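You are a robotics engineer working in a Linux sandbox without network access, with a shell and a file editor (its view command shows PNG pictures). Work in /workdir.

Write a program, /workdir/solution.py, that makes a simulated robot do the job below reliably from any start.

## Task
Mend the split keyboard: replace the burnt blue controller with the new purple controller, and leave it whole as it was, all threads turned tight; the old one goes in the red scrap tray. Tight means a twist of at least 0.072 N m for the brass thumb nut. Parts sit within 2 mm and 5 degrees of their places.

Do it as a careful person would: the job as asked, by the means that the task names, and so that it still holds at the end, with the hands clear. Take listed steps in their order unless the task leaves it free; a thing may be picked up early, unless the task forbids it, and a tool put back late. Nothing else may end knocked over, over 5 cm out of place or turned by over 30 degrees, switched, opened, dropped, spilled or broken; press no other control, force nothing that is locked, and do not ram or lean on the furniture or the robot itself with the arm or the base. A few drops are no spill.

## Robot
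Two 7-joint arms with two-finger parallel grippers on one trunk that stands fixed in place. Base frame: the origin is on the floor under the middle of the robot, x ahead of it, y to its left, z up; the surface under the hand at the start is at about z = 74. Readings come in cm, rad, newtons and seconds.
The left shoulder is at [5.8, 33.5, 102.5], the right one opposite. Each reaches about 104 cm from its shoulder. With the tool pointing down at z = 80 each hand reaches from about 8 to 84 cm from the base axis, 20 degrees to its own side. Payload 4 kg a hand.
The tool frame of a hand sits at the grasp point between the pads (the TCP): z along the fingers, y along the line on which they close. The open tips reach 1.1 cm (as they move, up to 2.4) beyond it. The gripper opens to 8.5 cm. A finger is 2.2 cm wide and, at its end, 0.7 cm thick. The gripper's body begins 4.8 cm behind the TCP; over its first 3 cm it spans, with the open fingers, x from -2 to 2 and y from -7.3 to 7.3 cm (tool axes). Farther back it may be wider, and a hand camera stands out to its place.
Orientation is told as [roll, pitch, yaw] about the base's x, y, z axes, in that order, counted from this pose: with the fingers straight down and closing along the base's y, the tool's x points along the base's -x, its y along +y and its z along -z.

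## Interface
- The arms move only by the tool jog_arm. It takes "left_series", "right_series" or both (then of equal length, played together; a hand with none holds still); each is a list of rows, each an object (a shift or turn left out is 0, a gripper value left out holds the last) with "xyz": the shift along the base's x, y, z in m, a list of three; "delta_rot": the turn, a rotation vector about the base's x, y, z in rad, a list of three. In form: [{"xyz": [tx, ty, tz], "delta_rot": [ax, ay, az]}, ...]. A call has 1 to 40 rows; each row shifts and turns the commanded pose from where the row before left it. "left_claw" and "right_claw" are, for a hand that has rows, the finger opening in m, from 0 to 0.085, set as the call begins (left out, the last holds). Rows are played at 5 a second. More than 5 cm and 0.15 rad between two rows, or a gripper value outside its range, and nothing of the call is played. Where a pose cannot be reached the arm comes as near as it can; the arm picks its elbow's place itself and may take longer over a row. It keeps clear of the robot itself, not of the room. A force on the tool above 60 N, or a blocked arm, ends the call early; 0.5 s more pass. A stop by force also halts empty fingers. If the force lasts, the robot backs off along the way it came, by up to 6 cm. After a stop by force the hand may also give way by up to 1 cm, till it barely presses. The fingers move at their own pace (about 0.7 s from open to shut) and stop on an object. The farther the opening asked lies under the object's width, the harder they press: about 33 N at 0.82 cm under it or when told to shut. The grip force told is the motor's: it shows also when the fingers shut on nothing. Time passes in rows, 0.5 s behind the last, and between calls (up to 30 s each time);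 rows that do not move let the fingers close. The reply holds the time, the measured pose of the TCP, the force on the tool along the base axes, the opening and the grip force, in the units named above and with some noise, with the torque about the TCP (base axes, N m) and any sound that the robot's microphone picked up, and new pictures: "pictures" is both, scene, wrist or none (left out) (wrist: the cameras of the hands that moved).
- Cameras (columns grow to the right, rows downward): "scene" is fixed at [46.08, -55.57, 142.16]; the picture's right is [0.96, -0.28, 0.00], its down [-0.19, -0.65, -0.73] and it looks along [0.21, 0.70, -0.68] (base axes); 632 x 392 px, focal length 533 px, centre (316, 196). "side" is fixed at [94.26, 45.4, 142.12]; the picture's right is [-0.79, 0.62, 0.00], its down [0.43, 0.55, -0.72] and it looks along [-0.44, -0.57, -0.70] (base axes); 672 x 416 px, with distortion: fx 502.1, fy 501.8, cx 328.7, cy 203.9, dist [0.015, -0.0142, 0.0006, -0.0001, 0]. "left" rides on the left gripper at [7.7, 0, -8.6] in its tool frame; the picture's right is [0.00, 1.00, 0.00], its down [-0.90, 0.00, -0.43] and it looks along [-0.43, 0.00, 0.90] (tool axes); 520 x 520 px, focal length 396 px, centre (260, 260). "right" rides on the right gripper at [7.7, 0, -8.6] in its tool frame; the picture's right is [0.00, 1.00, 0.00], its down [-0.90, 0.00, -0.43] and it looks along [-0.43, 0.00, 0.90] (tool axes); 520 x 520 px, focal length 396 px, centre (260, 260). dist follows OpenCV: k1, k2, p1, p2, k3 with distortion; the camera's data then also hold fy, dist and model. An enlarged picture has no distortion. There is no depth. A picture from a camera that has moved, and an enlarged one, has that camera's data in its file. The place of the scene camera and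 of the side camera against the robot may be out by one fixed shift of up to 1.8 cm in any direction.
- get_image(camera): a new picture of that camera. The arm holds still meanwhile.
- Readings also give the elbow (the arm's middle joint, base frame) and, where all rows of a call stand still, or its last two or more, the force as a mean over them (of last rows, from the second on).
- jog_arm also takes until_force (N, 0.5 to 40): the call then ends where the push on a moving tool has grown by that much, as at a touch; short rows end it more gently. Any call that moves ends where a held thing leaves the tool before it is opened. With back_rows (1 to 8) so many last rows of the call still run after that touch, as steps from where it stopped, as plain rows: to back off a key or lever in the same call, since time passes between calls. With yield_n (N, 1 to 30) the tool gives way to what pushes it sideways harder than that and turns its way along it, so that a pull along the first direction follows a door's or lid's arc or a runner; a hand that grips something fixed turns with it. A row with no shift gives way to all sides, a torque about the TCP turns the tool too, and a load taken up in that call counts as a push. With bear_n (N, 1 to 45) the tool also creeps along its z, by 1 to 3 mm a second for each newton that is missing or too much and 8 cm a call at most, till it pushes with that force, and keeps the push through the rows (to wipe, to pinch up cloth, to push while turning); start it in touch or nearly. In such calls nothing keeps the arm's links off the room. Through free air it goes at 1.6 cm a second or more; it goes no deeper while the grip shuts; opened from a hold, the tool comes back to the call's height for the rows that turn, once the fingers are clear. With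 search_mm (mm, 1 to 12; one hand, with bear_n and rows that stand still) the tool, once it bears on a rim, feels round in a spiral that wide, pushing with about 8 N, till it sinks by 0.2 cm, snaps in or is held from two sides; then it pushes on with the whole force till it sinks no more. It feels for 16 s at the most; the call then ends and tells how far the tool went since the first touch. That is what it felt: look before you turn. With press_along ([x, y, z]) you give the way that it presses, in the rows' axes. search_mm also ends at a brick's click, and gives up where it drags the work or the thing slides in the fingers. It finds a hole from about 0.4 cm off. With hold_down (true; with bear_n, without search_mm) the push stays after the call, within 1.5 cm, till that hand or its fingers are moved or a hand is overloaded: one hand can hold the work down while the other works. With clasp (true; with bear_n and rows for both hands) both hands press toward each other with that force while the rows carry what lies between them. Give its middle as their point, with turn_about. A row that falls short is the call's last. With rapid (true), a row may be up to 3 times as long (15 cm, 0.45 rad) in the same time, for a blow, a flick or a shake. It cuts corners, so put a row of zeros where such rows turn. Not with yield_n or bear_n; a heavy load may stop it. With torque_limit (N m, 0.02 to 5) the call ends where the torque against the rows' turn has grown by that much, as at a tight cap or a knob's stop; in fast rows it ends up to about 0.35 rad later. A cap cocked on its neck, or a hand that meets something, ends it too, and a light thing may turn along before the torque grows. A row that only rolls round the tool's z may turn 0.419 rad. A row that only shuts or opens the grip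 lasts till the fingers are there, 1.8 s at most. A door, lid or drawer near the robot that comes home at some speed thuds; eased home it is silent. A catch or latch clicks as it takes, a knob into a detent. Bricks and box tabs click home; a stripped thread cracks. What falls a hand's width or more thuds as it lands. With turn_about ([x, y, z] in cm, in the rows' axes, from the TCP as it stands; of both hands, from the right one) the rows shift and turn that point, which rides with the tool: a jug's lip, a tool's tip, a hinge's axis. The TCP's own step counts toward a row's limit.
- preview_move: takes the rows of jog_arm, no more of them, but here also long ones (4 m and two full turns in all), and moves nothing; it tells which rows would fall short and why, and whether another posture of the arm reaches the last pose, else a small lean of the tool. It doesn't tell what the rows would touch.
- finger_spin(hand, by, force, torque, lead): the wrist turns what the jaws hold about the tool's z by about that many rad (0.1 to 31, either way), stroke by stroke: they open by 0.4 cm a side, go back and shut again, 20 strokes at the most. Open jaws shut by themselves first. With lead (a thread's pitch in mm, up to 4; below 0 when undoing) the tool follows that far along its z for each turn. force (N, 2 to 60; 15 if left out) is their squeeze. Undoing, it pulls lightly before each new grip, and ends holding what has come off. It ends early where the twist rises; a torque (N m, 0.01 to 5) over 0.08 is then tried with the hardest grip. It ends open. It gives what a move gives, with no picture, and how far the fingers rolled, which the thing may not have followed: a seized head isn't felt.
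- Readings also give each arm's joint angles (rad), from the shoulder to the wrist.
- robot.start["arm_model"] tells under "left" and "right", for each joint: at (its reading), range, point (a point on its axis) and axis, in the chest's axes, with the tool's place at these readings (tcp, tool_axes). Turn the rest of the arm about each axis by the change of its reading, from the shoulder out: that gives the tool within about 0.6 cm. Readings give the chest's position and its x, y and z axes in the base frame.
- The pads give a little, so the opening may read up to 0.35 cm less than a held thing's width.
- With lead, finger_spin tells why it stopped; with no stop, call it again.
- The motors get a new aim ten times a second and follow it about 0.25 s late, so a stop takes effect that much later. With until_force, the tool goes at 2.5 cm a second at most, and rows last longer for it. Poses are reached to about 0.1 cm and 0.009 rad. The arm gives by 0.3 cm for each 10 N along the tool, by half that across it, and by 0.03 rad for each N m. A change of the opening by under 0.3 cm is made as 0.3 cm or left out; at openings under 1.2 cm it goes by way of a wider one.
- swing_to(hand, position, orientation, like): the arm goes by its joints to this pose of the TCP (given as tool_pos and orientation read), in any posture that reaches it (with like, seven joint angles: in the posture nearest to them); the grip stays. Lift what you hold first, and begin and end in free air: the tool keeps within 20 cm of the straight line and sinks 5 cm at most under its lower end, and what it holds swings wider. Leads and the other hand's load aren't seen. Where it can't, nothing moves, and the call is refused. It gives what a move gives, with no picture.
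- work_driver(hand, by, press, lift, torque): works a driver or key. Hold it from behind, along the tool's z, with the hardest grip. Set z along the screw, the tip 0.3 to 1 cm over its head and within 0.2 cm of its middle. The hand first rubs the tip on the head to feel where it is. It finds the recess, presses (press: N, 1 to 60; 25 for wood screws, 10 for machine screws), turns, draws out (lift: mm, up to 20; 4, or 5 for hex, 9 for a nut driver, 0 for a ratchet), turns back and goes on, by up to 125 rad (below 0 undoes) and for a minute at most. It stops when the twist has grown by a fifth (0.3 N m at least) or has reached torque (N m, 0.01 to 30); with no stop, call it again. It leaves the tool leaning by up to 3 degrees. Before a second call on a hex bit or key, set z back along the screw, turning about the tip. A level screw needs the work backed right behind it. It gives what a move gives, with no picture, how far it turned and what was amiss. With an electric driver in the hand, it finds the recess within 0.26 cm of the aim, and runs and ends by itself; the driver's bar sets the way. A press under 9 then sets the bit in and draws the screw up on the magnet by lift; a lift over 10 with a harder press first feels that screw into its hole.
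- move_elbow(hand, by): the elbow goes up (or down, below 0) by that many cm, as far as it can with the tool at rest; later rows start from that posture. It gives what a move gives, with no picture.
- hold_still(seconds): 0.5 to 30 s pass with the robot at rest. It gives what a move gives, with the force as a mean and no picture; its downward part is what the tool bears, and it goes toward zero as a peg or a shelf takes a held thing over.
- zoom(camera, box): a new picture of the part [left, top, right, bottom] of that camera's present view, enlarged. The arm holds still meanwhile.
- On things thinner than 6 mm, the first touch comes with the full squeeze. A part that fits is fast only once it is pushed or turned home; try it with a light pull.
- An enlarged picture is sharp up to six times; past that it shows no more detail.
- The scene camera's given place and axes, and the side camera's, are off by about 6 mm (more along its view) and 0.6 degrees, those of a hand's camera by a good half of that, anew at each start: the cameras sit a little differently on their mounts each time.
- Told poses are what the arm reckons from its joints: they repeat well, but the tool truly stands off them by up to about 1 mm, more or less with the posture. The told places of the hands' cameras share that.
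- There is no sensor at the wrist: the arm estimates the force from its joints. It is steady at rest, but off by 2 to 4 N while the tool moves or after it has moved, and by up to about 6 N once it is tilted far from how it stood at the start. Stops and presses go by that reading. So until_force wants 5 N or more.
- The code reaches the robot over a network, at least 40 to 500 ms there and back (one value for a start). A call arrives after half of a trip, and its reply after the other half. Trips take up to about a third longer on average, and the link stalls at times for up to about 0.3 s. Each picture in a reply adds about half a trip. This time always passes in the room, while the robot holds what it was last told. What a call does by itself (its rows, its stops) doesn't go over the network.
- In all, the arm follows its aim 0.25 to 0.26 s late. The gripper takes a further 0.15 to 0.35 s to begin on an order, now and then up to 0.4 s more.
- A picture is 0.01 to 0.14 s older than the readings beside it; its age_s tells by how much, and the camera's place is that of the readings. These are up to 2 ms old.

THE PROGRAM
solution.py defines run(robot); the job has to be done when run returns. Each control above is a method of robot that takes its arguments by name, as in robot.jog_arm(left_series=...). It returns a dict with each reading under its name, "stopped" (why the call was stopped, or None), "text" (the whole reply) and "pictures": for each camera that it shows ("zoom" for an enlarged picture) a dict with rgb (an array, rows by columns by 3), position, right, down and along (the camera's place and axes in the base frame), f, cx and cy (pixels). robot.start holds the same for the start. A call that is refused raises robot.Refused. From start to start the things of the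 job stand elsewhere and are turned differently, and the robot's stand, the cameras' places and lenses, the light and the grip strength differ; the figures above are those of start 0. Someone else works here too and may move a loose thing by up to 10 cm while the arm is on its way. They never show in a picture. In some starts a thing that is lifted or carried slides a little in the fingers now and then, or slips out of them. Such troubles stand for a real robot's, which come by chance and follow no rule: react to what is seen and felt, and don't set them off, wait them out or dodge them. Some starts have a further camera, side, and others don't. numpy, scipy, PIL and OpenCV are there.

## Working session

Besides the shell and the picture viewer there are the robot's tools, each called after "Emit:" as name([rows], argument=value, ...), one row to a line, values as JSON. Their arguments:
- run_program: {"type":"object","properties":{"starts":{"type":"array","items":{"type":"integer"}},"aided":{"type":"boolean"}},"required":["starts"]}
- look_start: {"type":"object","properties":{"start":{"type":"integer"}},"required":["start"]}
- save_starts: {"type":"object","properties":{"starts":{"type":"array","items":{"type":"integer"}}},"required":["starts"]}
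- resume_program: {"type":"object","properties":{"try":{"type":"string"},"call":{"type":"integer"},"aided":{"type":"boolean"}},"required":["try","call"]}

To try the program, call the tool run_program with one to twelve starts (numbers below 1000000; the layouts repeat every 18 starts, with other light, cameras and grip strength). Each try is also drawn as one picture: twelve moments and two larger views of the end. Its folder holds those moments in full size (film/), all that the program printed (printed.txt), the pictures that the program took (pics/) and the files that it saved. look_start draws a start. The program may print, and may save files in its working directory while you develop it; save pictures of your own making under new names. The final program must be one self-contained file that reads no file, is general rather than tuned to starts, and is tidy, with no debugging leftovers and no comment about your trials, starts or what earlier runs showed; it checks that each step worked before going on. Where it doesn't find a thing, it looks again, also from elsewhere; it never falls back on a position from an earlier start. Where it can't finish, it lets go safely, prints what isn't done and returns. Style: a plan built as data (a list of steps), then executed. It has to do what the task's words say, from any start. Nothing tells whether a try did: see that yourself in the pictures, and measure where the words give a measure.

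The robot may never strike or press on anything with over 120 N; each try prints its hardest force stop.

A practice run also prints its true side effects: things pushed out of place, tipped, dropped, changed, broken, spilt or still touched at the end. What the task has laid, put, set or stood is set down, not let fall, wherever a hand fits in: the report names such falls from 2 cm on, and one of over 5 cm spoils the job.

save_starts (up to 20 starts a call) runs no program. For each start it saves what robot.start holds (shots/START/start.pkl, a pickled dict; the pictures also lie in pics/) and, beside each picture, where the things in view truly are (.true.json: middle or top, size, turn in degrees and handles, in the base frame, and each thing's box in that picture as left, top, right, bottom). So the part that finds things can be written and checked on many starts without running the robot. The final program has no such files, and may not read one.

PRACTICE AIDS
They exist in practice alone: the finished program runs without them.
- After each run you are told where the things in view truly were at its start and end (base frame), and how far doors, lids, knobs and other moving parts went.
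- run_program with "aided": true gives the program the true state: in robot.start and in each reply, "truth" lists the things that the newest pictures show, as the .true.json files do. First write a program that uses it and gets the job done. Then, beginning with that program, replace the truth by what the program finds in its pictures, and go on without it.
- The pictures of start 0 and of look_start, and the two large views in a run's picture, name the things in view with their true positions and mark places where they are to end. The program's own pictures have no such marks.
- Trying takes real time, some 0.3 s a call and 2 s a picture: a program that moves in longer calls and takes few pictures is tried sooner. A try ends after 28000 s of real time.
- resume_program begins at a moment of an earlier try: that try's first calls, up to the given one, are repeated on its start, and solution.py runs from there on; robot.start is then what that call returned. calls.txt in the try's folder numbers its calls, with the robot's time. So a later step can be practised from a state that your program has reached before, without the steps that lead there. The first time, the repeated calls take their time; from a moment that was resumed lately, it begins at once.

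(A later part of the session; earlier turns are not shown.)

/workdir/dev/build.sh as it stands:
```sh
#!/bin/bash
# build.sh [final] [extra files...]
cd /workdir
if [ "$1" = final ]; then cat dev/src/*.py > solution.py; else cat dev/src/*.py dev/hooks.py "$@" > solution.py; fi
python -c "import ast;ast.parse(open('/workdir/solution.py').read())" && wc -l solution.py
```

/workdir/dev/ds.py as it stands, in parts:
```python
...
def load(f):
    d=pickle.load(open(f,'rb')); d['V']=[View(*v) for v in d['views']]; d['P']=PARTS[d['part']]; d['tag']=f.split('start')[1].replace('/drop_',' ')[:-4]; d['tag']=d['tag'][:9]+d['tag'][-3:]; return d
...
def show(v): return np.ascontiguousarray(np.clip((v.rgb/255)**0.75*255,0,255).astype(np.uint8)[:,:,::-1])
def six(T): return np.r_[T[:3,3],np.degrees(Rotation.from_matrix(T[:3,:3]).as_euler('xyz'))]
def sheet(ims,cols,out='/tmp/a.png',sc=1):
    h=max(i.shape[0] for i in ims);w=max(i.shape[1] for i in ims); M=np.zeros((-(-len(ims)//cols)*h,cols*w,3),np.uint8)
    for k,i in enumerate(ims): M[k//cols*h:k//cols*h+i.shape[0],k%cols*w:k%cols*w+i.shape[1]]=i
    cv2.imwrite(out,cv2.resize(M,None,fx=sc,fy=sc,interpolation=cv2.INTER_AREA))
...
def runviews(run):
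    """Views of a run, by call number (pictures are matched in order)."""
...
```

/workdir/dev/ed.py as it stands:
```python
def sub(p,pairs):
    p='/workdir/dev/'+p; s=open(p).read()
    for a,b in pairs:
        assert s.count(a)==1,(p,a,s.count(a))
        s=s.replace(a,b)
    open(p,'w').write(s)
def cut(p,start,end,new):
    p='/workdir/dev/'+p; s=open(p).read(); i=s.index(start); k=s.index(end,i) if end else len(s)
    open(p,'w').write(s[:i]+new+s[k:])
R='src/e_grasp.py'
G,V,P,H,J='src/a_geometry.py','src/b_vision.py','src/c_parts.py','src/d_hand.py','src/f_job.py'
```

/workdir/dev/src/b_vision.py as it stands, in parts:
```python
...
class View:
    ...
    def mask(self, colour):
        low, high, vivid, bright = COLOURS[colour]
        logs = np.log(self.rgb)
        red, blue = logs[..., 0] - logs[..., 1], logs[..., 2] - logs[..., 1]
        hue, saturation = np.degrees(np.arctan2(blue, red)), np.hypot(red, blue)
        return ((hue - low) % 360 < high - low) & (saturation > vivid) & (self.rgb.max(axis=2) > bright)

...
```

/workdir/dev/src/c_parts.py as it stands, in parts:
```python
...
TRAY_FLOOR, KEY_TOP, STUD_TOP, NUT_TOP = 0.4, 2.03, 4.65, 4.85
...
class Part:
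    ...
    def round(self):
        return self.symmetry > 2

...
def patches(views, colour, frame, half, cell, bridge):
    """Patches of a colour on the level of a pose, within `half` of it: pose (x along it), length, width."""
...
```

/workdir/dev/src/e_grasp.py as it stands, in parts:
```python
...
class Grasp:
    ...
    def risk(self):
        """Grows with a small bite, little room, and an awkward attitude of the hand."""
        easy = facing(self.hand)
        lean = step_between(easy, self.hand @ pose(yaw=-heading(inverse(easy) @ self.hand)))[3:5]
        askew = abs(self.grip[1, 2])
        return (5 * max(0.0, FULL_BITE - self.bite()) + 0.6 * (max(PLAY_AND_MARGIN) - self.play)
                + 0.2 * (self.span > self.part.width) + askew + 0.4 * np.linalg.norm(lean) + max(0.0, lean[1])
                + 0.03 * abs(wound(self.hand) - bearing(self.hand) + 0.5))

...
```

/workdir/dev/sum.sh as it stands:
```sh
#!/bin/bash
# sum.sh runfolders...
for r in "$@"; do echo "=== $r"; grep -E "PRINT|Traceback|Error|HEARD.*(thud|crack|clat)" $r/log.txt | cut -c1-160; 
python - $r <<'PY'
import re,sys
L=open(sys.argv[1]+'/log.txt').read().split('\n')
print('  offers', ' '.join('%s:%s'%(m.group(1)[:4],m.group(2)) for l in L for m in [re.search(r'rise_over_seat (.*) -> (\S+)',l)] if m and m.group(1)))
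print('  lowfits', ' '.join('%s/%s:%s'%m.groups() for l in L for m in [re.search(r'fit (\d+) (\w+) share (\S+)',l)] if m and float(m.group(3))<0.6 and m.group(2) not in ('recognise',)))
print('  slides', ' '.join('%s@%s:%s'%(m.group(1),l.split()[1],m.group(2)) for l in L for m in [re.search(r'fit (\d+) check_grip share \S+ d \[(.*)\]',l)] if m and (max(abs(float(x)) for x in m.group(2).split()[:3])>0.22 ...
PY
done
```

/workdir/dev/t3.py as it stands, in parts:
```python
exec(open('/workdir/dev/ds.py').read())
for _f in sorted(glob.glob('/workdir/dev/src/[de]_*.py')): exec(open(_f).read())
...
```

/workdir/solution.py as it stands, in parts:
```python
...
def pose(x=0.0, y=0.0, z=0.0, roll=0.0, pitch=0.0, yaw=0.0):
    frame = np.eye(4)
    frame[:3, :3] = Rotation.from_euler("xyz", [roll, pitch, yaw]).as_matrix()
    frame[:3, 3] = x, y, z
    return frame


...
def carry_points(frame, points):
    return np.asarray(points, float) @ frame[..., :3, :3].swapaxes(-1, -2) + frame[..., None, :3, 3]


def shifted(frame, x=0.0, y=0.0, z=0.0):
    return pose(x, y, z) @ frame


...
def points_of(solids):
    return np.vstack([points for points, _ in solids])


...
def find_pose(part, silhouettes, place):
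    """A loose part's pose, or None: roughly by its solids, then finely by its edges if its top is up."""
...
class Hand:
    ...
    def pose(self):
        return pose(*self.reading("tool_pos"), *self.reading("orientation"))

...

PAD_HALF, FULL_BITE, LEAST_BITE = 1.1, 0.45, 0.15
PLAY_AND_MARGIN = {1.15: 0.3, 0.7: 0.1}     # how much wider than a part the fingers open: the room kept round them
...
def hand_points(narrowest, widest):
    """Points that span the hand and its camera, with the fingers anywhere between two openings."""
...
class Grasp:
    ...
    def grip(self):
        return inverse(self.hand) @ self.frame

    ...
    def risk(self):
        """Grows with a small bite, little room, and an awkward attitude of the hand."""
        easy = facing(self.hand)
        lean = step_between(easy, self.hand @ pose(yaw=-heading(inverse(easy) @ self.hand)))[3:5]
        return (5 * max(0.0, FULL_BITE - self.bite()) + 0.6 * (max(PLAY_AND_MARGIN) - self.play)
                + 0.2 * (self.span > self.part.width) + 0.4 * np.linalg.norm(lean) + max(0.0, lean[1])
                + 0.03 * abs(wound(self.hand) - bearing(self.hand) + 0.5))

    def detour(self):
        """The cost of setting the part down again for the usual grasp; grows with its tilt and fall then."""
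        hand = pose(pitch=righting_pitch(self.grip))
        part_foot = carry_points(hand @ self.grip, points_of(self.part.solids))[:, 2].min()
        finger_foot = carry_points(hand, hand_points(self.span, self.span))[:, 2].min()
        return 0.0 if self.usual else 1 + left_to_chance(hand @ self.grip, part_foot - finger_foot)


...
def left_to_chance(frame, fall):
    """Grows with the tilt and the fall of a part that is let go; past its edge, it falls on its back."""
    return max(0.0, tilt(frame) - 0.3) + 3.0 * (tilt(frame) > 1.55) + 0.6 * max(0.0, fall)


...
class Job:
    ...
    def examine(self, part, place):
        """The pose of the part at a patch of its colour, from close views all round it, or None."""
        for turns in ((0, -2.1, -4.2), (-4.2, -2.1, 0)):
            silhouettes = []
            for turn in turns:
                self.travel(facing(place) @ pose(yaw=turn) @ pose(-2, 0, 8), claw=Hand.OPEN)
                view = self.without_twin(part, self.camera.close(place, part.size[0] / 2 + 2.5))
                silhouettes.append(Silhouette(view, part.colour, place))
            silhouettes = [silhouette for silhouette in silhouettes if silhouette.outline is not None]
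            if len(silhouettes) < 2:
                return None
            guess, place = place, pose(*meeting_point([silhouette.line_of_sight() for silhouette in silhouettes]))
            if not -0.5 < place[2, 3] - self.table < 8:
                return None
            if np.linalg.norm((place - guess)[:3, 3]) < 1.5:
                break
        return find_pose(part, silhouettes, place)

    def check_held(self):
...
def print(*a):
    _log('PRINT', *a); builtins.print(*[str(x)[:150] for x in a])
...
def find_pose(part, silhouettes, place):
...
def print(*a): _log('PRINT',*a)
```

View /tmp/a.png

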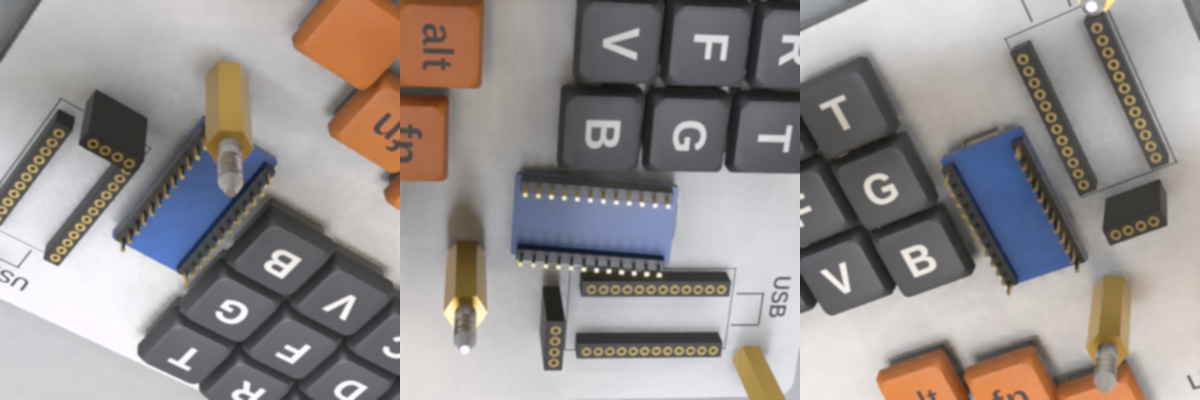

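```bash
cd /workdir && python - <<'E'
exec(open('dev/ed.py').read())
sub(R,[("PAD_HALF, FULL_BITE, LEAST_BITE = 1.1, 0.45, 0.15","PAD_HALF, FULL_BITE, LEAST_BITE = 1.1, 0.45, 0.1"),
('''"""Grows with a small bite, little room, and an awkward attitude of the hand."""''','''"""Grows with a small bite, little room, a lopsided hold, and an awkward attitude of the hand."""'''),
("""        askew = abs(self.grip[1, 2])
""","""        lopsided = abs(self.grip[1, 2]) + 0.1 * abs(self.grip[0, 3])
"""),("+ askew + 0.4","+ lopsided + 0.4")])
sub(J,[("""        return find_pose(part, silhouettes, place)
""","""        frame = find_pose(part, silhouettes, place)
        return None if frame is None else shifted(frame, z=max(0.0, self.table - foot(frame, points_of(part.solids))))
"""),
("""        overlap = carry_points(grasp.frame, points_of(part.solids))[:, 2].max() \\
            - carry_points(goal, hand_points(grasp.span, grasp.span))[:, 2].min()
""","""        top = carry_points(grasp.frame, points_of(part.solids))[:, 2].max()
        overlap = top - foot(goal, hand_points(grasp.span, grasp.span))
""")])
sub(R,[("""        part_foot = carry_points(hand @ self.grip, points_of(self.part.solids))[:, 2].min()
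        finger_foot = carry_points(hand, hand_points(self.span, self.span))[:, 2].min()
        return 0.0 if self.usual else 1 + left_to_chance(hand @ self.grip, part_foot - finger_foot)
""","""        fall = foot(hand @ self.grip, points_of(self.part.solids)) - foot(hand, hand_points(self.span, self.span))
        return 0.0 if self.usual else 1 + left_to_chance(hand @ self.grip, fall)
""")])
sub(G,[("""def shifted(frame""",'''def foot(frame, points):
    """The height of the lowest of some points that ride with a pose."""
    return carry_points(frame, points)[:, 2].min()


def shifted(frame''')])
E
dev/build.sh && python -c "import ast;ast.parse(open('solution.py').read())"
```

```text
1594 solution.py
```

Emit:
run_program(starts=[44,45,46,47,48,49,50,51,52,53,54,55])

```text
start 44: the program ran to its end; ended at 1133 s after 381 calls; force stops 0; side effects: none; picture: runs/030_start44/film.png
truly, at the start (base frame, cm): green acrylic guard middle [60.2, -10.2, 77.6], turned -90.0 degrees; new purple controller middle [56.8, -20.6, 75.0], turned -97.0 degrees; red display module middle [60.4, -10.2, 76.8], turned -90.0 degrees; brass thumb nut middle [63.4, -11.5, 78.3], turned -90.0 degrees; brass thumb nut middle [57.0, -8.9, 78.3], turned -90.0 degrees; burnt blue controller middle [61.0, -10.2, 75.9], turned -90.0 degrees; scrap top [53.9, 13.1, 74.4], turned -82.0 degrees; beige spares tray middle [59.5, -26.9, 74.6], turned -97.0 degrees; red scrap tray middle [53.9, 13.1, 75.1], turned -82.0 degrees; split keyboard half middle [59.0, -5.0, 76.3], turned -90.0 degrees
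truly, at the end (base frame, cm): green acrylic guard middle [60.3, -10.1, 77.6], turned -90.0 degrees; new purple controller middle [61.1, -10.2, 75.9], turned -90.0 degrees; red display module middle [60.5, -10.2, 76.8], turned -89.0 degrees; brass thumb nut middle [63.5, -11.4, 78.3], turned -61.0 degrees; brass thumb nut middle [57.1, -8.9, 78.3], turned -81.0 degrees; burnt blue controller middle [53.3, 12.4, 75.0], turned -46.0 degrees; scrap top [53.9, 13.1, 74.4], turned -82.0 degrees; beige spares tray middle [59.6, -26.9, 74.6], turned -97.0 degrees; split keyboard half middle [59.1, -5.0, 76.3], turned -90.0 degrees; red scrap tray middle [53.9, 13.1, 75.1], turned -82.0 degrees; yellow duster middle [59.3, 45.7, 76.7], its own corners [[61.0, 41.5, 74.5], [70.8, 45.3, 74.5], [63.3, 39.2, 74.5], [48.0, 46.3, 74.1]], 25% lying open
The keyboard is mended.

start 45: the program ran to its end; ended at 1063 s after 387 calls; force stops 0; side effects: none; picture: runs/030_start45/film.png
truly, at the start (base frame, cm): green acrylic guard middle [65.2, -0.2, 77.6], turned -90.0 degrees; new purple controller middle [62.7, -15.9, 75.0], turned -80.0 degrees; red display module middle [65.4, -0.2, 76.8], turned -90.0 degrees; brass thumb nut middle [68.4, -1.5, 78.3], turned -90.0 degrees; brass thumb nut middle [62.0, 1.1, 78.3], turned -90.0 degrees; burnt blue controller middle [66.0, -0.2, 75.9], turned -90.0 degrees; scrap top [60.7, 23.8, 74.4], turned -79.0 degrees; beige spares tray middle [67.1, -21.2, 74.6], turned -80.0 degrees; red scrap tray middle [60.7, 23.8, 75.1], turned -79.0 degrees; split keyboard half middle [64.0, 5.0, 76.3], turned -90.0 degrees; yellow duster middle [64.3, 55.6, 76.7], its own corners [[66.1, 51.4, 74.5], [75.8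, 55.3, 74.5], [68.3, 49.2, 74.5], [53.0, 56.2, 74.1]], 25% lying open
truly, at the end (base frame, cm): green acrylic guard middle [65.0, -0.3, 77.6], turned -91.0 degrees; new purple controller middle [65.9, -0.3, 75.9], turned -91.0 degrees; red display module middle [65.2, -0.3, 76.8], turned -91.0 degrees; brass thumb nut middle [68.2, -1.6, 78.3], turned -69.0 degrees; brass thumb nut middle [61.9, 1.1, 78.3], turned -77.0 degrees; burnt blue controller middle [60.4, 23.4, 75.0], turned -44.0 degrees; scrap top [60.8, 23.8, 74.4], turned -79.0 degrees; beige spares tray middle [67.2, -21.2, 74.6], turned -80.0 degrees; split keyboard half middle [63.9, 4.9, 76.3], turned -91.0 degrees
The keyboard is mended.

start 46: the program ran to its end; ended at 1130 s after 409 calls; force stops 0; side effects: none; picture: runs/030_start46/film.png
truly, at the start (base frame, cm): green acrylic guard middle [65.2, -0.2, 77.6], turned -90.0 degrees; new purple controller middle [62.1, -14.5, 75.0], turned -96.0 degrees; red display module middle [65.4, -0.2, 76.8], turned -90.0 degrees; brass thumb nut middle [68.4, -1.5, 78.3], turned -90.0 degrees; brass thumb nut middle [62.0, 1.1, 78.3], turned -90.0 degrees; burnt blue controller middle [66.0, -0.2, 75.9], turned -90.0 degrees; scrap top [62.1, 21.5, 74.4], turned -83.0 degrees; red scrap tray middle [62.1, 21.5, 75.1], turned -83.0 degrees; split keyboard half middle [64.0, 5.0, 76.3], turned -90.0 degrees; beige spares tray middle [65.0, -20.8, 74.6], turned -96.0 degrees
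truly, at the end (base frame, cm): green acrylic guard middle [65.8, -0.2, 77.6], turned -87.0 degrees; new purple controller middle [66.6, -0.2, 75.9], turned -87.0 degrees; red display module middle [66.0, -0.3, 76.8], turned -87.0 degrees; brass thumb nut middle [69.0, -1.4, 78.3], turned -90.0 degrees; brass thumb nut middle [62.5, 0.9, 78.3], turned -97.0 degrees; burnt blue controller middle [61.6, 21.0, 75.0], turned -45.0 degrees; scrap top [62.1, 21.5, 74.4], turned -83.0 degrees; beige spares tray middle [65.0, -20.8, 74.6], turned -96.0 degrees; split keyboard half middle [64.3, 4.9, 76.3], turned -87.0 degrees
screw the near thumb nut tight: the near thumb nut is no longer where it was
The keyboard is mended.

start 47: the program ran to its end; ended at 1131 s after 387 calls; force stops 0; side effects: none; picture: runs/030_start47/film.png
truly, at the start (base frame, cm): green acrylic guard middle [60.2, -0.2, 77.6], turned -90.0 degrees; new purple controller middle [56.6, -11.5, 75.0], turned -100.0 degrees; red display module middle [60.4, -0.2, 76.8], turned -90.0 degrees; brass thumb nut middle [63.4, -1.5, 78.3], turned -90.0 degrees; brass thumb nut middle [57.0, 1.1, 78.3], turned -90.0 degrees; burnt blue controller middle [61.0, -0.2, 75.9], turned -90.0 degrees; scrap top [60.2, 22.9, 74.4], turned -88.0 degrees; beige spares tray middle [59.0, -18.0, 74.6], turned -100.0 degrees; red scrap tray middle [60.2, 22.9, 75.1], turned -88.0 degrees; split keyboard half middle [59.0, 5.0, 76.3], turned -90.0 degrees
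truly, at the end (base frame, cm): green acrylic guard middle [60.1, -0.3, 77.6], turned -91.0 degrees; new purple controller middle [60.9, -0.3, 75.9], turned -91.0 degrees; red display module middle [60.2, -0.3, 76.8], turned -91.0 degrees; brass thumb nut middle [63.2, -1.7, 78.3], turned -102.0 degrees; brass thumb nut middle [56.9, 1.0, 78.3], turned -96.0 degrees; burnt blue controller middle [59.7, 22.4, 75.0], turned -43.0 degrees; scrap top [60.2, 22.9, 74.4], turned -88.0 degrees; beige spares tray middle [59.0, -18.0, 74.6], turned -100.0 degrees; split keyboard half middle [58.9, 4.9, 76.3], turned -91.0 degrees
The keyboard is mended.

start 48: the program ran to its end; ended at 1035 s after 409 calls; force stops 0; side effects: none; picture: runs/030_start48/film.png
truly, at the start (base frame, cm): green acrylic guard middle [55.2, -10.2, 77.6], turned -90.0 degrees; new purple controller middle [54.4, -23.7, 75.0], turned -118.0 degrees; red display module middle [55.4, -10.2, 76.8], turned -90.0 degrees; brass thumb nut middle [58.4, -11.5, 78.3], turned -90.0 degrees; brass thumb nut middle [52.0, -8.9, 78.3], turned -90.0 degrees; burnt blue controller middle [56.0, -10.2, 75.9], turned -90.0 degrees; scrap top [50.5, 17.6, 74.4], turned -67.0 degrees; red scrap tray middle [50.5, 17.6, 75.1], turned -67.0 degrees; split keyboard half middle [54.0, -5.0, 76.3], turned -90.0 degrees; beige spares tray middle [54.7, -30.6, 74.6], turned -118.0 degrees; split keyboard leaflet middle [84.1, -11.7, 87.3], turned -82.0 degrees; yellow duster middle [54.3, 45.7, 76.7], its own corners [[56.0, 41.5, 74.5], [65.8, 45.3, 74.5], [58.3, 39.2, 74.5], [43.0, 46.3, 74.1]], 25% lying open
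truly, at the end (base frame, cm): green acrylic guard middle [55.6, -10.3, 77.6], turned -89.0 degrees; new purple controller middle [56.4, -10.4, 75.9], turned -89.0 degrees; red display module middle [55.8, -10.4, 76.8], turned -89.0 degrees; brass thumb nut middle [58.8, -11.6, 78.3], turned -88.0 degrees; brass thumb nut middle [52.3, -9.1, 78.3], turned -102.0 degrees; burnt blue controller middle [50.0, 16.9, 75.0], turned -41.0 degrees; scrap top [50.6, 17.6, 74.4], turned -67.0 degrees; beige spares tray middle [54.7, -30.6, 74.6], turned -118.0 degrees; split keyboard half middle [54.3, -5.2, 76.3], turned -89.0 degrees; yellow duster middle [54.3, 45.7, 76.7], its own corners [[56.0, 41.5, 74.5], [65.8, 45.3, 74.5], [58.3, 39.2, 74.5], [43.0, 46.3, 74.1]], 25% lying open; split keyboard leaflet middle [84.1, -11.7, 87.3], turned -82.0 degrees; blue cloth basket middle [58.0, 46.0, 75.7], turned -90.0 degrees
put the guard back: the guard is not in the fingers
The keyboard is mended.

start 49: the program ran to its end; ended at 1121 s after 389 calls; force stops 0; side effects: none; picture: runs/030_start49/film.png
truly, at the start (base frame, cm): green acrylic guard middle [55.2, -5.2, 77.6], turned -90.0 degrees; new purple controller middle [55.4, -15.2, 75.0], turned -100.0 degrees; red display module middle [55.4, -5.2, 76.8], turned -90.0 degrees; brass thumb nut middle [58.4, -6.5, 78.3], turned -90.0 degrees; brass thumb nut middle [52.0, -3.9, 78.3], turned -90.0 degrees; burnt blue controller middle [56.0, -5.2, 75.9], turned -90.0 degrees; scrap top [51.1, 17.3, 74.4], turned -82.0 degrees; beige spares tray middle [57.8, -21.7, 74.6], turned -100.0 degrees; red scrap tray middle [51.1, 17.3, 75.1], turned -82.0 degrees; split keyboard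 half middle [54.0, 0.0, 76.3], turned -90.0 degrees
truly, at the end (base frame, cm): green acrylic guard middle [55.0, -5.3, 77.6], turned -91.0 degrees; new purple controller middle [55.8, -5.3, 75.8], turned -91.0 degrees; red display module middle [55.2, -5.3, 76.8], turned -91.0 degrees; brass thumb nut middle [58.2, -6.6, 78.3], turned -102.0 degrees; brass thumb nut middle [51.8, -3.9, 78.3], turned -93.0 degrees; burnt blue controller middle [50.5, 16.6, 75.0], turned -42.0 degrees; scrap top [51.1, 17.3, 74.4], turned -82.0 degrees; beige spares tray middle [57.8, -21.7, 74.6], turned -100.0 degrees; split keyboard half middle [53.9, -0.1, 76.3], turned -91.0 degrees; yellow duster middle [54.3, 50.7, 76.7], its own corners [[56.0, 46.5, 74.5], [65.8, 50.3, 74.5], [58.3, 44.2, 74.5], [43.0, 51.3, 74.1]], 25% lying open; blue cloth basket middle [58.0, 51.0, 75.7], turned -90.0 degrees
The keyboard is mended.

start 50: the program ran to its end; ended at 1095 s after 405 calls; force stops 0; side effects: none; picture: runs/030_start50/film.png
truly, at the start (base frame, cm): green acrylic guard middle [65.2, -10.2, 77.6], turned -90.0 degrees; new purple controller middle [61.9, -28.6, 75.0], turned -75.0 degrees; red display module middle [65.4, -10.2, 76.8], turned -90.0 degrees; brass thumb nut middle [68.4, -11.5, 78.3], turned -90.0 degrees; brass thumb nut middle [62.0, -8.9, 78.3], turned -90.0 degrees; burnt blue controller middle [66.0, -10.2, 75.9], turned -90.0 degrees; scrap top [67.9, 11.8, 74.4], turned -124.0 degrees; red scrap tray middle [67.9, 11.8, 75.1], turned -124.0 degrees; split keyboard half middle [64.0, -5.0, 76.3], turned -90.0 degrees; beige spares tray middle [66.8, -33.5, 74.6], turned -75.0 degrees; yellow duster middle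 [64.3, 45.6, 76.7], its own corners [[66.1, 41.4, 74.5], [75.8, 45.3, 74.5], [68.3, 39.2, 74.5], [53.0, 46.2, 74.1]], 25% lying open
truly, at the end (base frame, cm): green acrylic guard middle [65.2, -10.2, 77.6], turned -90.0 degrees; new purple controller middle [66.0, -10.3, 75.9], turned -90.0 degrees; red display module middle [65.3, -10.3, 76.8], turned -90.0 degrees; brass thumb nut middle [68.3, -11.6, 78.3], turned -52.0 degrees; brass thumb nut middle [61.9, -9.0, 78.3], turned -60.0 degrees; burnt blue controller middle [67.2, 11.4, 75.0], turned -54.0 degrees; scrap top [67.9, 11.8, 74.4], turned -124.0 degrees; split keyboard half middle [64.0, -5.1, 76.3], turned -90.0 degrees; beige spares tray middle [66.8, -33.5, 74.6], turned -75.0 degrees
calibrate the hand camera: the thumb nuts don't show clearly
The keyboard is mended.

start 51: the program ran to its end; ended at 1045 s after 389 calls; force stops 0; side effects: none; picture: runs/030_start51/film.png
truly, at the start (base frame, cm): green acrylic guard middle [65.2, -10.2, 77.6], turned -90.0 degrees; new purple controller middle [62.1, -27.5, 75.0], turned -111.0 degrees; red display module middle [65.4, -10.2, 76.8], turned -90.0 degrees; brass thumb nut middle [68.4, -11.5, 78.3], turned -90.0 degrees; brass thumb nut middle [62.0, -8.9, 78.3], turned -90.0 degrees; burnt blue controller middle [66.0, -10.2, 75.9], turned -90.0 degrees; scrap top [60.9, 15.5, 74.4], turned -76.0 degrees; beige spares tray middle [63.2, -34.3, 74.6], turned -111.0 degrees; split keyboard half middle [64.0, -5.0, 76.3], turned -90.0 degrees; red scrap tray middle [60.9, 15.5, 75.1], turned -76.0 degrees
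truly, at the end (base frame, cm): green acrylic guard middle [65.3, -10.2, 77.6], turned -90.0 degrees; new purple controller middle [66.1, -10.2, 75.8], turned -90.0 degrees; red display module middle [65.5, -10.2, 76.8], turned -89.0 degrees; brass thumb nut middle [68.5, -11.5, 78.3], turned -87.0 degrees; brass thumb nut middle [62.1, -9.0, 78.3], turned -95.0 degrees; burnt blue controller middle [60.4, 15.0, 75.0], turned -48.0 degrees; scrap top [60.8, 15.6, 74.4], turned -76.0 degrees; beige spares tray middle [63.2, -34.3, 74.6], turned -111.0 degrees; split keyboard half middle [64.1, -5.1, 76.3], turned -90.0 degrees
The keyboard is mended.

start 52: the program ran to its end; ended at 1357 s after 497 calls; force stops 0; side effects: none; picture: runs/030_start52/film.png
truly, at the start (base frame, cm): green acrylic guard middle [60.2, -0.2, 77.6], turned -90.0 degrees; new purple controller middle [57.4, -13.8, 75.0], turned -106.0 degrees; red display module middle [60.4, -0.2, 76.8], turned -90.0 degrees; brass thumb nut middle [63.4, -1.5, 78.3], turned -90.0 degrees; brass thumb nut middle [57.0, 1.1, 78.3], turned -90.0 degrees; burnt blue controller middle [61.0, -0.2, 75.9], turned -90.0 degrees; scrap top [56.5, 23.7, 74.4], turned -67.0 degrees; red scrap tray middle [56.5, 23.7, 75.1], turned -67.0 degrees; beige spares tray middle [59.2, -20.6, 74.6], turned -106.0 degrees; split keyboard half middle [59.0, 5.0, 76.3], turned -90.0 degrees; yellow duster middle [59.3, 55.7, 76.7], its own corners [[61.0, 51.5, 74.5], [70.8, 55.3, 74.5], [63.3, 49.2, 74.5], [48.0, 56.3, 74.1]], 25% lying open; blue cloth basket middle [63.0, 56.0, 75.7], turned -90.0 degrees; split keyboard leaflet middle [89.4, 10.5, 87.3], turned -91.0 degrees
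truly, at the end (base frame, cm): green acrylic guard middle [60.5, -0.3, 77.6], turned -89.0 degrees; new purple controller middle [61.3, -0.2, 75.9], turned -89.0 degrees; red display module middle [60.7, -0.3, 76.8], turned -89.0 degrees; brass thumb nut middle [63.7, -1.5, 78.3], turned -103.0 degrees; brass thumb nut middle [57.2, 1.0, 78.3], turned -87.0 degrees; burnt blue controller middle [55.9, 23.0, 75.0], turned -41.0 degrees; scrap top [56.5, 23.7, 74.4], turned -67.0 degrees; beige spares tray middle [59.2, -20.6, 74.6], turned -106.0 degrees; split keyboard half middle [59.2, 4.9, 76.3], turned -89.0 degrees; yellow duster middle [59.3, 55.7, 76.7], its own corners [[61.0, 51.5, 74.5], [70.8, 55.3, 74.5], [63.3, 49.2, 74.5], [48.0, 56.3, 74.1]], 25% lying open
screw the near thumb nut tight: the move was stopped: stopped in row 7 (right hand): the held thing left the tool; the commanded pose is now the measu
The keyboard is mended.

start 53: the program ran to its end; ended at 1006 s after 387 calls; force stops 0; side effects: none; picture: runs/030_start53/film.png
truly, at the start (base frame, cm): green acrylic guard middle [55.2, -0.2, 77.6], turned -90.0 degrees; new purple controller middle [55.8, -12.9, 75.0], turned -103.0 degrees; red display module middle [55.4, -0.2, 76.8], turned -90.0 degrees; brass thumb nut middle [58.4, -1.5, 78.3], turned -90.0 degrees; brass thumb nut middle [52.0, 1.1, 78.3], turned -90.0 degrees; burnt blue controller middle [56.0, -0.2, 75.9], turned -90.0 degrees; scrap top [56.9, 26.0, 74.4], turned -113.0 degrees; red scrap tray middle [56.9, 26.0, 75.1], turned -113.0 degrees; beige spares tray middle [57.8, -19.5, 74.6], turned -103.0 degrees; split keyboard half middle [54.0, 5.0, 76.3], turned -90.0 degrees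; yellow duster middle [54.3, 55.6, 76.7], its own corners [[56.1, 51.4, 74.5], [65.8, 55.3, 74.5], [58.3, 49.2, 74.5], [43.0, 56.2, 74.1]], 25% lying open; blue cloth basket middle [58.0, 56.0, 75.7], turned -90.0 degrees
truly, at the end (base frame, cm): green acrylic guard middle [55.1, -0.2, 77.6], turned -90.0 degrees; new purple controller middle [55.9, -0.3, 75.9], turned -90.0 degrees; red display module middle [55.3, -0.3, 76.8], turned -90.0 degrees; brass thumb nut middle [58.3, -1.6, 78.3], turned -92.0 degrees; brass thumb nut middle [51.9, 1.0, 78.3], turned -106.0 degrees; burnt blue controller middle [56.3, 25.5, 75.0], turned -41.0 degrees; scrap top [56.9, 26.1, 74.4], turned -113.0 degrees; beige spares tray middle [57.8, -19.5, 74.6], turned -103.0 degrees; split keyboard half middle [53.9, 4.9, 76.3], turned -90.0 degrees; yellow duster middle [54.3, 55.6, 76.7], its own corners [[56.1, 51.4, 74.5], [65.8, 55.3, 74.5], [58.3, 49.2, 74.5], [43.0, 56.2, 74.1]], 25% lying open
The keyboard is mended.

start 54: the program ran to its end; ended at 1108 s after 425 calls; force stops 0; side effects: none; picture: runs/030_start54/film.png
truly, at the start (base frame, cm): green acrylic guard middle [65.2, -5.2, 77.6], turned -90.0 degrees; new purple controller middle [64.2, -19.3, 75.0], turned -95.0 degrees; red display module middle [65.4, -5.2, 76.8], turned -90.0 degrees; brass thumb nut middle [68.4, -6.5, 78.3], turned -90.0 degrees; brass thumb nut middle [62.0, -3.9, 78.3], turned -90.0 degrees; burnt blue controller middle [66.0, -5.2, 75.9], turned -90.0 degrees; scrap top [60.5, 18.2, 74.4], turned -58.0 degrees; red scrap tray middle [60.5, 18.2, 75.1], turned -58.0 degrees; split keyboard half middle [64.0, 0.0, 76.3], turned -90.0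 degrees; beige spares tray middle [67.1, -25.5, 74.6], turned -95.0 degrees; yellow duster middle [64.3, 50.7, 76.7], its own corners [[66.0, 46.5, 74.5], [75.8, 50.3, 74.5], [68.3, 44.2, 74.5], [53.0, 51.3, 74.1]], 25% lying open
truly, at the end (base frame, cm): green acrylic guard middle [65.1, -5.2, 77.6], turned -90.0 degrees; new purple controller middle [66.0, -5.2, 75.9], turned -90.0 degrees; red display module middle [65.3, -5.2, 76.8], turned -90.0 degrees; brass thumb nut middle [68.3, -6.5, 78.3], turned -82.0 degrees; brass thumb nut middle [62.0, -3.9, 78.3], turned -89.0 degrees; burnt blue controller middle [59.9, 17.8, 75.0], turned -46.0 degrees; scrap top [60.5, 18.2, 74.4], turned -58.0 degrees; beige spares tray middle [67.1, -25.5, 74.6], turned -95.0 degrees; split keyboard half middle [64.0, 0.0, 76.3], turned -90.0 degrees
plug in the new controller: the new controller is no longer where it was
The keyboard is mended.

start 55: the program ran to its end; ended at 148 s after 63 calls; force stops 0; side effects: none; picture: runs/030_start55/film.png
truly, at the start (base frame, cm): green acrylic guard middle [70.2, -10.2, 77.6], turned -90.0 degrees; new purple controller middle [67.1, -19.8, 75.0], turned -94.0 degrees; red display module middle [70.4, -10.2, 76.8], turned -90.0 degrees; brass thumb nut middle [73.4, -11.5, 78.3], turned -90.0 degrees; brass thumb nut middle [67.0, -8.9, 78.3], turned -90.0 degrees; burnt blue controller middle [71.0, -10.2, 75.9], turned -90.0 degrees; scrap top [62.6, 11.7, 74.4], turned -112.0 degrees; beige spares tray middle [70.1, -26.1, 74.6], turned -94.0 degrees; split keyboard half middle [69.0, -5.0, 76.3], turned -90.0 degrees; red scrap tray middle [62.6, 11.7, 75.1], turned -112.0 degrees
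truly, at the end (base frame, cm): green acrylic guard middle [70.2, -10.2, 77.6], turned -90.0 degrees; new purple controller middle [67.1, -19.8, 75.0], turned -94.0 degrees; red display module middle [70.4, -10.2, 76.8], turned -90.0 degrees; brass thumb nut middle [73.4, -11.5, 78.3], turned -90.0 degrees; brass thumb nut middle [67.0, -8.9, 78.3], turned -90.0 degrees; burnt blue controller middle [71.0, -10.2, 75.9], turned -90.0 degrees; scrap top [62.6, 11.7, 74.4], turned -112.0 degrees; beige spares tray middle [70.1, -26.1, 74.6], turned -94.0 degrees; split keyboard half middle [69.0, -5.0, 76.3], turned -90.0 degrees
calibrate the hand camera: the fingertips did not meet the nut
calibrate the hand camera: the fingertips did not meet the nut
calibrate the hand camera: the fingertips did not meet the nut
calibrate the hand camera: the fingertips did not meet the nut
calibrate the hand camera: the fingertips did not meet the nut
calibrate the hand camera: the fingertips did not meet the nut
calibrate the hand camera: the fingertips did not meet the nut
Not done: calibrate the hand camera; take off the near thumb nut; take off the far thumb nut; take off the guard; unplug the display; put the burnt controller i
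```

```bash
cd /workdir; head -40 runs/030_start55/log.txt | cut -c1-220; cat runs/030_start55/calls.txt | sed -n 1,20p | cut -c1-250; dev/sum.sh runs/030_* | grep -v offers
```

```text
   0.0 #0 == move the left arm aside
   0.0 #1 == find the keyboard and the trays
  13.5 #7    fit 1 recognise share 0.43 d [-0.516 -0.9   -0.     0.     0.    -0.081]
  13.5 #7    fit 2 recognise share 0.48 d [-0.138 -0.031  0.     0.     0.    -0.125]
  13.5 #7    fit 4 recognise share 0.44 d [-0.07   0.458 -0.    -0.    -0.     0.123]
  26.0 #13    fit 7 recognise share 0.49 d [-0.209 -0.43  -0.     0.     0.    -0.174]
  26.0 #13    fit 9 recognise share 0.42 d [ 0.208  0.753 -0.    -0.    -0.     0.196]
  26.0 #13 == calibrate the hand camera
  40.5 #17    push 6 0.100 -> False pos [66.     0.95  95.2    0.401 -0.516 -8.021] F [0.0, 0.8, -0.2] gap 0.0/26.5 []
  40.5 #17 PRINT calibrate the hand camera: the fingertips did not meet the nut
  40.5 #17 == freeing the hand
  45.3 #20    lift 3.000 -> None pos [65.94   0.95  98.15   0.401 -0.63  -8.021] F [1.4, -0.8, -1.9] gap 0.99/0.0 []
  45.3 #20 == calibrate the hand camera
  57.0 #24    push 6 0.100 -> False pos [66.98  -0.22  95.34   0.974 -0.974 -8.48 ] F [-1.3, -0.3, -0.8] gap 0.0/27.0 []
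  57.0 #24 PRINT calibrate the hand camera: the fingertips did not meet the nut
  57.0 #24 == freeing the hand
  61.8 #27    lift 3.000 -> None pos [67.02  -0.2   98.27   0.974 -0.974 -8.422] F [0.6, -0.3, 0.7] gap 0.99/0.0 []
  61.8 #27 == calibrate the hand camera
  73.2 #31    push 6 0.100 -> False pos [67.56  -0.96  95.39   1.203 -1.318 -8.422] F [-0.2, -1.8, 0.0] gap 0.0/29.0 []
  73.2 #31 PRINT calibrate the hand camera: the fingertips did not meet the nut
  73.2 #31 == freeing the hand
  78.1 #34    lift 3.000 -> None pos [67.55  -0.92  98.42   1.203 -1.432 -8.422] F [1.9, 0.8, -1.0] gap 0.99/0.1 []
  78.1 #34 == calibrate the hand camera
  90.0 #38    push 6 0.100 -> False pos [68.17  -1.64  95.54   1.375 -1.719 -8.824] F [1.9, -0.2, -0.4] gap 0.0/26.9 []
  90.0 #38 PRINT calibrate the hand camera: the fingertips did not meet the nut
  90.0 #38 == freeing the hand
  95.0 #41    lift 3.000 -> None pos [68.14  -1.58  98.4    1.375 -1.833 -8.709] F [0.4, -0.5, 0.2] gap 0.99/0.0 []
  95.0 #41 == calibrate the hand camera
 106.3 #45    push 6 0.100 -> False pos [68.82  -2.32  95.59   1.604 -2.12  -9.225] F [0.3, 0.9, 0.1] gap 0.0/19.7 []
 106.3 #45 PRINT calibrate the hand camera: the fingertips did not meet the nut
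 106.3 #45 == freeing the hand
 111.2 #48    lift 3.000 -> None pos [68.79  -2.4   98.61   1.719 -2.177 -9.167] F [0.1, 0.4, -1.1] gap 0.99/0.0 []
 111.2 #48 == calibrate the hand camera
 122.8 #52    push 6 0.100 -> False pos [69.37  -3.09  95.71   1.833 -2.406 -9.683] F [-0.4, -0.4, -0.9] gap 0.0/28.9 []
 122.8 #52 PRINT calibrate the hand camera: the fingertips did not meet the nut
 122.8 #52 == freeing the hand
 127.7 #55    lift 3.000 -> None pos [69.29  -3.07  98.63   1.891 -2.464 -9.626] F [-0.7, -0.9, -2.3] gap 0.99/0.2 []
 127.7 #55 == calibrate the hand camera
 139.4 #59    push 6 0.100 -> False pos [69.9   -3.67  95.73   2.063 -2.807 -9.626] F [1.0, 0.8, 1.2] gap 0.0/26.6 []
 139.4 #59 PRINT calibrate the hand camera: the fingertips did not meet the nut
1 4.6 s jog_arm
2 6.9 s jog_arm
3 7.1 s get_image
4 10.2 s jog_arm
5 10.4 s get_image
6 13.5 s jog_arm
7 13.7 s get_image
8 19.2 s jog_arm
9 19.4 s get_image
10 22.5 s jog_arm
11 22.7 s get_image
12 26.0 s jog_arm
13 26.2 s get_image
14 31.2 s jog_arm
15 31.4 s get_image
16 34.1 s jog_arm
17 40.5 s jog_arm
18 41.7 s hold_still
19 43.8 s jog_arm
20 45.3 s jog_arm
=== runs/030_start44
1132.6 #381 PRINT The keyboard is mended.
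  lowfits 49/update:0.51
  slides 
=== runs/030_start45
1062.9 #387 PRINT The keyboard is mended.
  lowfits 14/calibrate:0.40 43/update:0.53
  slides 
=== runs/030_start46
 702.7 #281 PRINT screw the near thumb nut tight: the near thumb nut is no longer where it was
1130.3 #409 PRINT The keyboard is mended.
  lowfits 42/update:0.56 45/update:0.52 83/sight:0.00
  slides 
=== runs/030_start47
1130.7 #387 PRINT The keyboard is mended.
  lowfits 42/update:0.55 45/update:0.53
  slides 
=== runs/030_start48
 600.2 #251 PRINT put the guard back: the guard is not in the fingers
1035.4 #409 PRINT The keyboard is mended.
  lowfits 45/update:0.51
  slides 
=== runs/030_start49
1120.8 #389 PRINT The keyboard is mended.
  lowfits 45/update:0.52
  slides 69@#226: 0.065 -0.007 -0.229 -0.008  0.018  0.004 77@#260: 0.009 -0.001 -0.26  -0.002 -0.001 -0.001
=== runs/030_start50
  47.0 #24 PRINT calibrate the hand camera: the thumb nuts don't show clearly
1095.1 #405 PRINT The keyboard is mended.
  lowfits 12/calibrate:0.27 13/calibrate:0.24 14/calibrate:0.37 15/calibrate:0.16 16/calibrate:0.37 17/calibrate:0.21 25/calibrate:0.27 26/calibrate:0.29 27/calibrate:0.42 56/update:0.56
  slides 
=== runs/030_start51
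1045.4 #389 PRINT The keyboard is mended.
  lowfits 43/update:0.57 46/update:0.51
  slides 
=== runs/030_start52
 744.6 #297 PRINT screw the near thumb nut tight: the move was stopped: stopped in row 7 (right hand): the held thing left the tool; the commanded pose is now t
1356.8 #497 PRINT The keyboard is mended.
  lowfits 44/update:0.49
  slides 
=== runs/030_start53
1006.0 #387 PRINT The keyboard is mended.
  lowfits 42/update:0.59 45/update:0.50
  slides 
=== runs/030_start54
 479.8 #173 PRINT plug in the new controller: the new controller is no longer where it was
1108.2 #425 PRINT The keyboard is mended.
  lowfits 42/update:0.55 45/update:0.52 57/sight:0.02
  slides 
=== runs/030_start55
  40.5 #17 PRINT calibrate the hand camera: the fingertips did not meet the nut
  57.0 #24 PRINT calibrate the hand camera: the fingertips did not meet the nut
  73.2 #31 PRINT calibrate the hand camera: the fingertips did not meet the nut
  90.0 #38 PRINT calibrate the hand camera: the fingertips did not meet the nut
 106.3 #45 PRINT calibrate the hand camera: the fingertips did not meet the nut
 122.8 #52 PRINT calibrate the hand camera: the fingertips did not meet the nut
 139.4 #59 PRINT calibrate the hand camera: the fingertips did not meet the nut
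 148.2 #63 PRINT Not done: calibrate the hand camera; take off the near thumb nut; take off the far thumb nut; take off the guard; unplug the display; put the b
  lowfits 
  slides 
```

```bash
cd /workdir && cp solution.py dev/old/v30_dev.py && ls runs/030_start55 runs/030_start55/pics | head -60; python - <<'E'
import pickle,numpy as np
from scipy.spatial.transform import Rotation as R
np.set_printoptions(precision=2,suppress=True)
for v in pickle.load(open('runs/030_start55/views.pkl','rb')): print(v['call'],v['hand'][:3,3],np.degrees(R.from_matrix(v['hand'][:3,:3]).as_euler('xyz')))
s=pickle.load(open('runs/030_start55/state0013.pkl','rb')); print({k:v[:3,3] for k,v in s['fixtures'].items()}, s['table'])
E
```

```text
runs/030_start55:
calls.txt
film
film.png
log.txt
pics
printed.txt
solution.py
state0000.pkl
state0001.pkl
state0013.pkl
state0017.pkl
state0020.pkl
state0024.pkl
state0027.pkl
state0031.pkl
state0034.pkl
state0038.pkl
state0041.pkl
state0045.pkl
state0048.pkl
state0052.pkl
state0055.pkl
state0059.pkl
state0062.pkl
views.pkl

runs/030_start55/pics:
000_left.json
000_left.png
000_right.json
000_right.png
000_scene.json
000_scene.png
000_side.json
000_side.png
004_right.json
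004_right.png
006_right.json
006_right.png
009_right.json
009_right.png
012_right.json
012_right.png
014_right.json
014_right.png
017_right.json
017_right.png
020_right.json
020_right.png
029_right.json
029_right.png
038_right.json
038_right.png
047_right.json
047_right.png
056_right.json
056_right.png
065_right.json
065_right.png
3 [ 47.99 -28.01 105.98] [ 0.   -0.09  0.01]
5 [ 47.95  -4.   105.95] [-0.03 -0.09  0.01]
7 [ 44.96  16.99 106.03] [-0.03 -0.09  0.01]
9 [ 40.92 -22.03 105.97] [-0.01 -0.11  0.  ]
11 [ 40.93   1.93 105.93] [-0.02 -0.09 -0.01]
13 [ 37.99  22.93 105.98] [-0.04 -0.09  0.01]
15 [65.24  1.74 98.06] [ 0.4  -0.18 -7.67]
22 [66.23  0.58 98.15] [ 0.51 -0.74 -7.95]
29 [67.23 -0.57 98.22] [ 1.   -1.13 -8.45]
36 [67.84 -1.32 98.32] [ 1.2  -1.52 -8.79]
43 [68.41 -1.97 98.44] [ 1.46 -1.87 -8.79]
50 [69.   -2.73 98.49] [ 1.69 -2.3  -9.19]
57 [69.56 -3.34 98.62] [ 1.95 -2.73 -9.65]
{'keyboard': array([ 97.13, -22.62,  74.  ]), 'spares tray': array([ 69.67, -25.89,  74.  ]), 'scrap tray': array([62.44, 11.73, 74.  ])} 74.0
```

View /workdir/runs/030_start55/film.png

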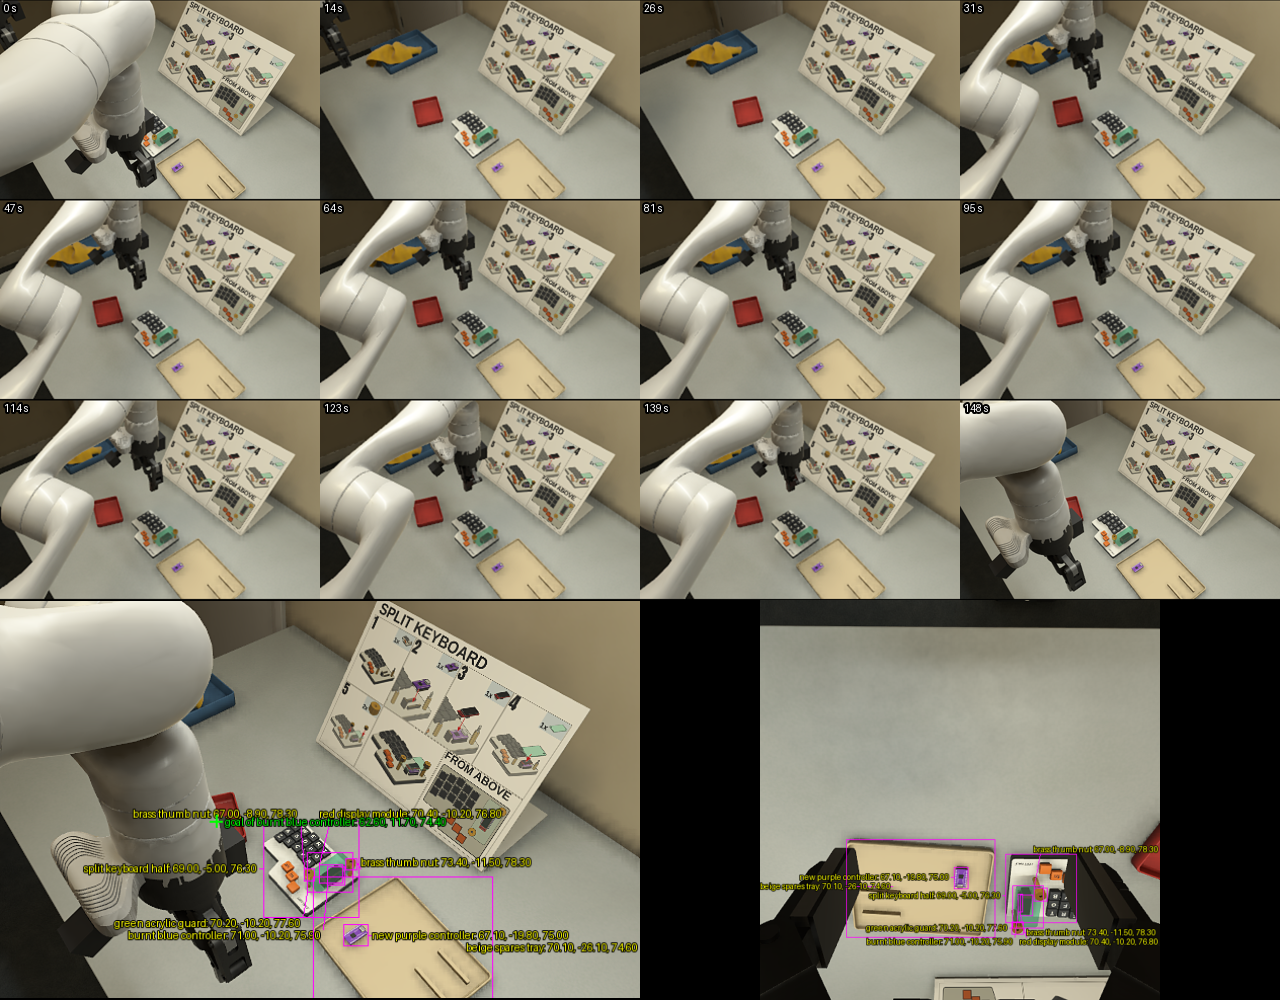

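```bash
cd /workdir && cat > /tmp/s1.py <<'E'
exec(open('/workdir/dev/ds.py').read())
rv=runviews('030_start55'); ims=[]
for calls in ((3,5,7),(9,11,13)):
    V=[rv[c]() for c in calls]
    grey=np.median(np.vstack([v.rgb[:300].reshape(-1,3) for v in V]),axis=0)
    for v in V: v.rgb*=grey.mean()/grey
    for place,l,w in patches(V,'orange',pose(60,0,74+KEY_TOP),55,.15,.6):
        if l>1.5: print(calls,six(place),round(l,2),round(w,2))
    for v in V:
        im=show(v); m=v.mask('orange'); im[m]=(0,0,255); ims.append(im)
sheet(ims,3,sc=0.85)
E
python /tmp/s1.py
```

```text
(3, 5, 7) [99.34  0.1  76.03  0.    0.   34.82] 6.4 3.92
(3, 5, 7) [ 94.07 -16.75  76.03   0.     0.    51.63] 7.13 3.09
(3, 5, 7) [65.07 -6.13 76.03  0.    0.   63.43] 6.19 2.9
(9, 11, 13) [ 94.24 -17.03  76.03   0.     0.    47.6 ] 7.22 3.56
(9, 11, 13) [64.99 -6.05 76.03  0.    0.   56.31] 6.1 3.02
```

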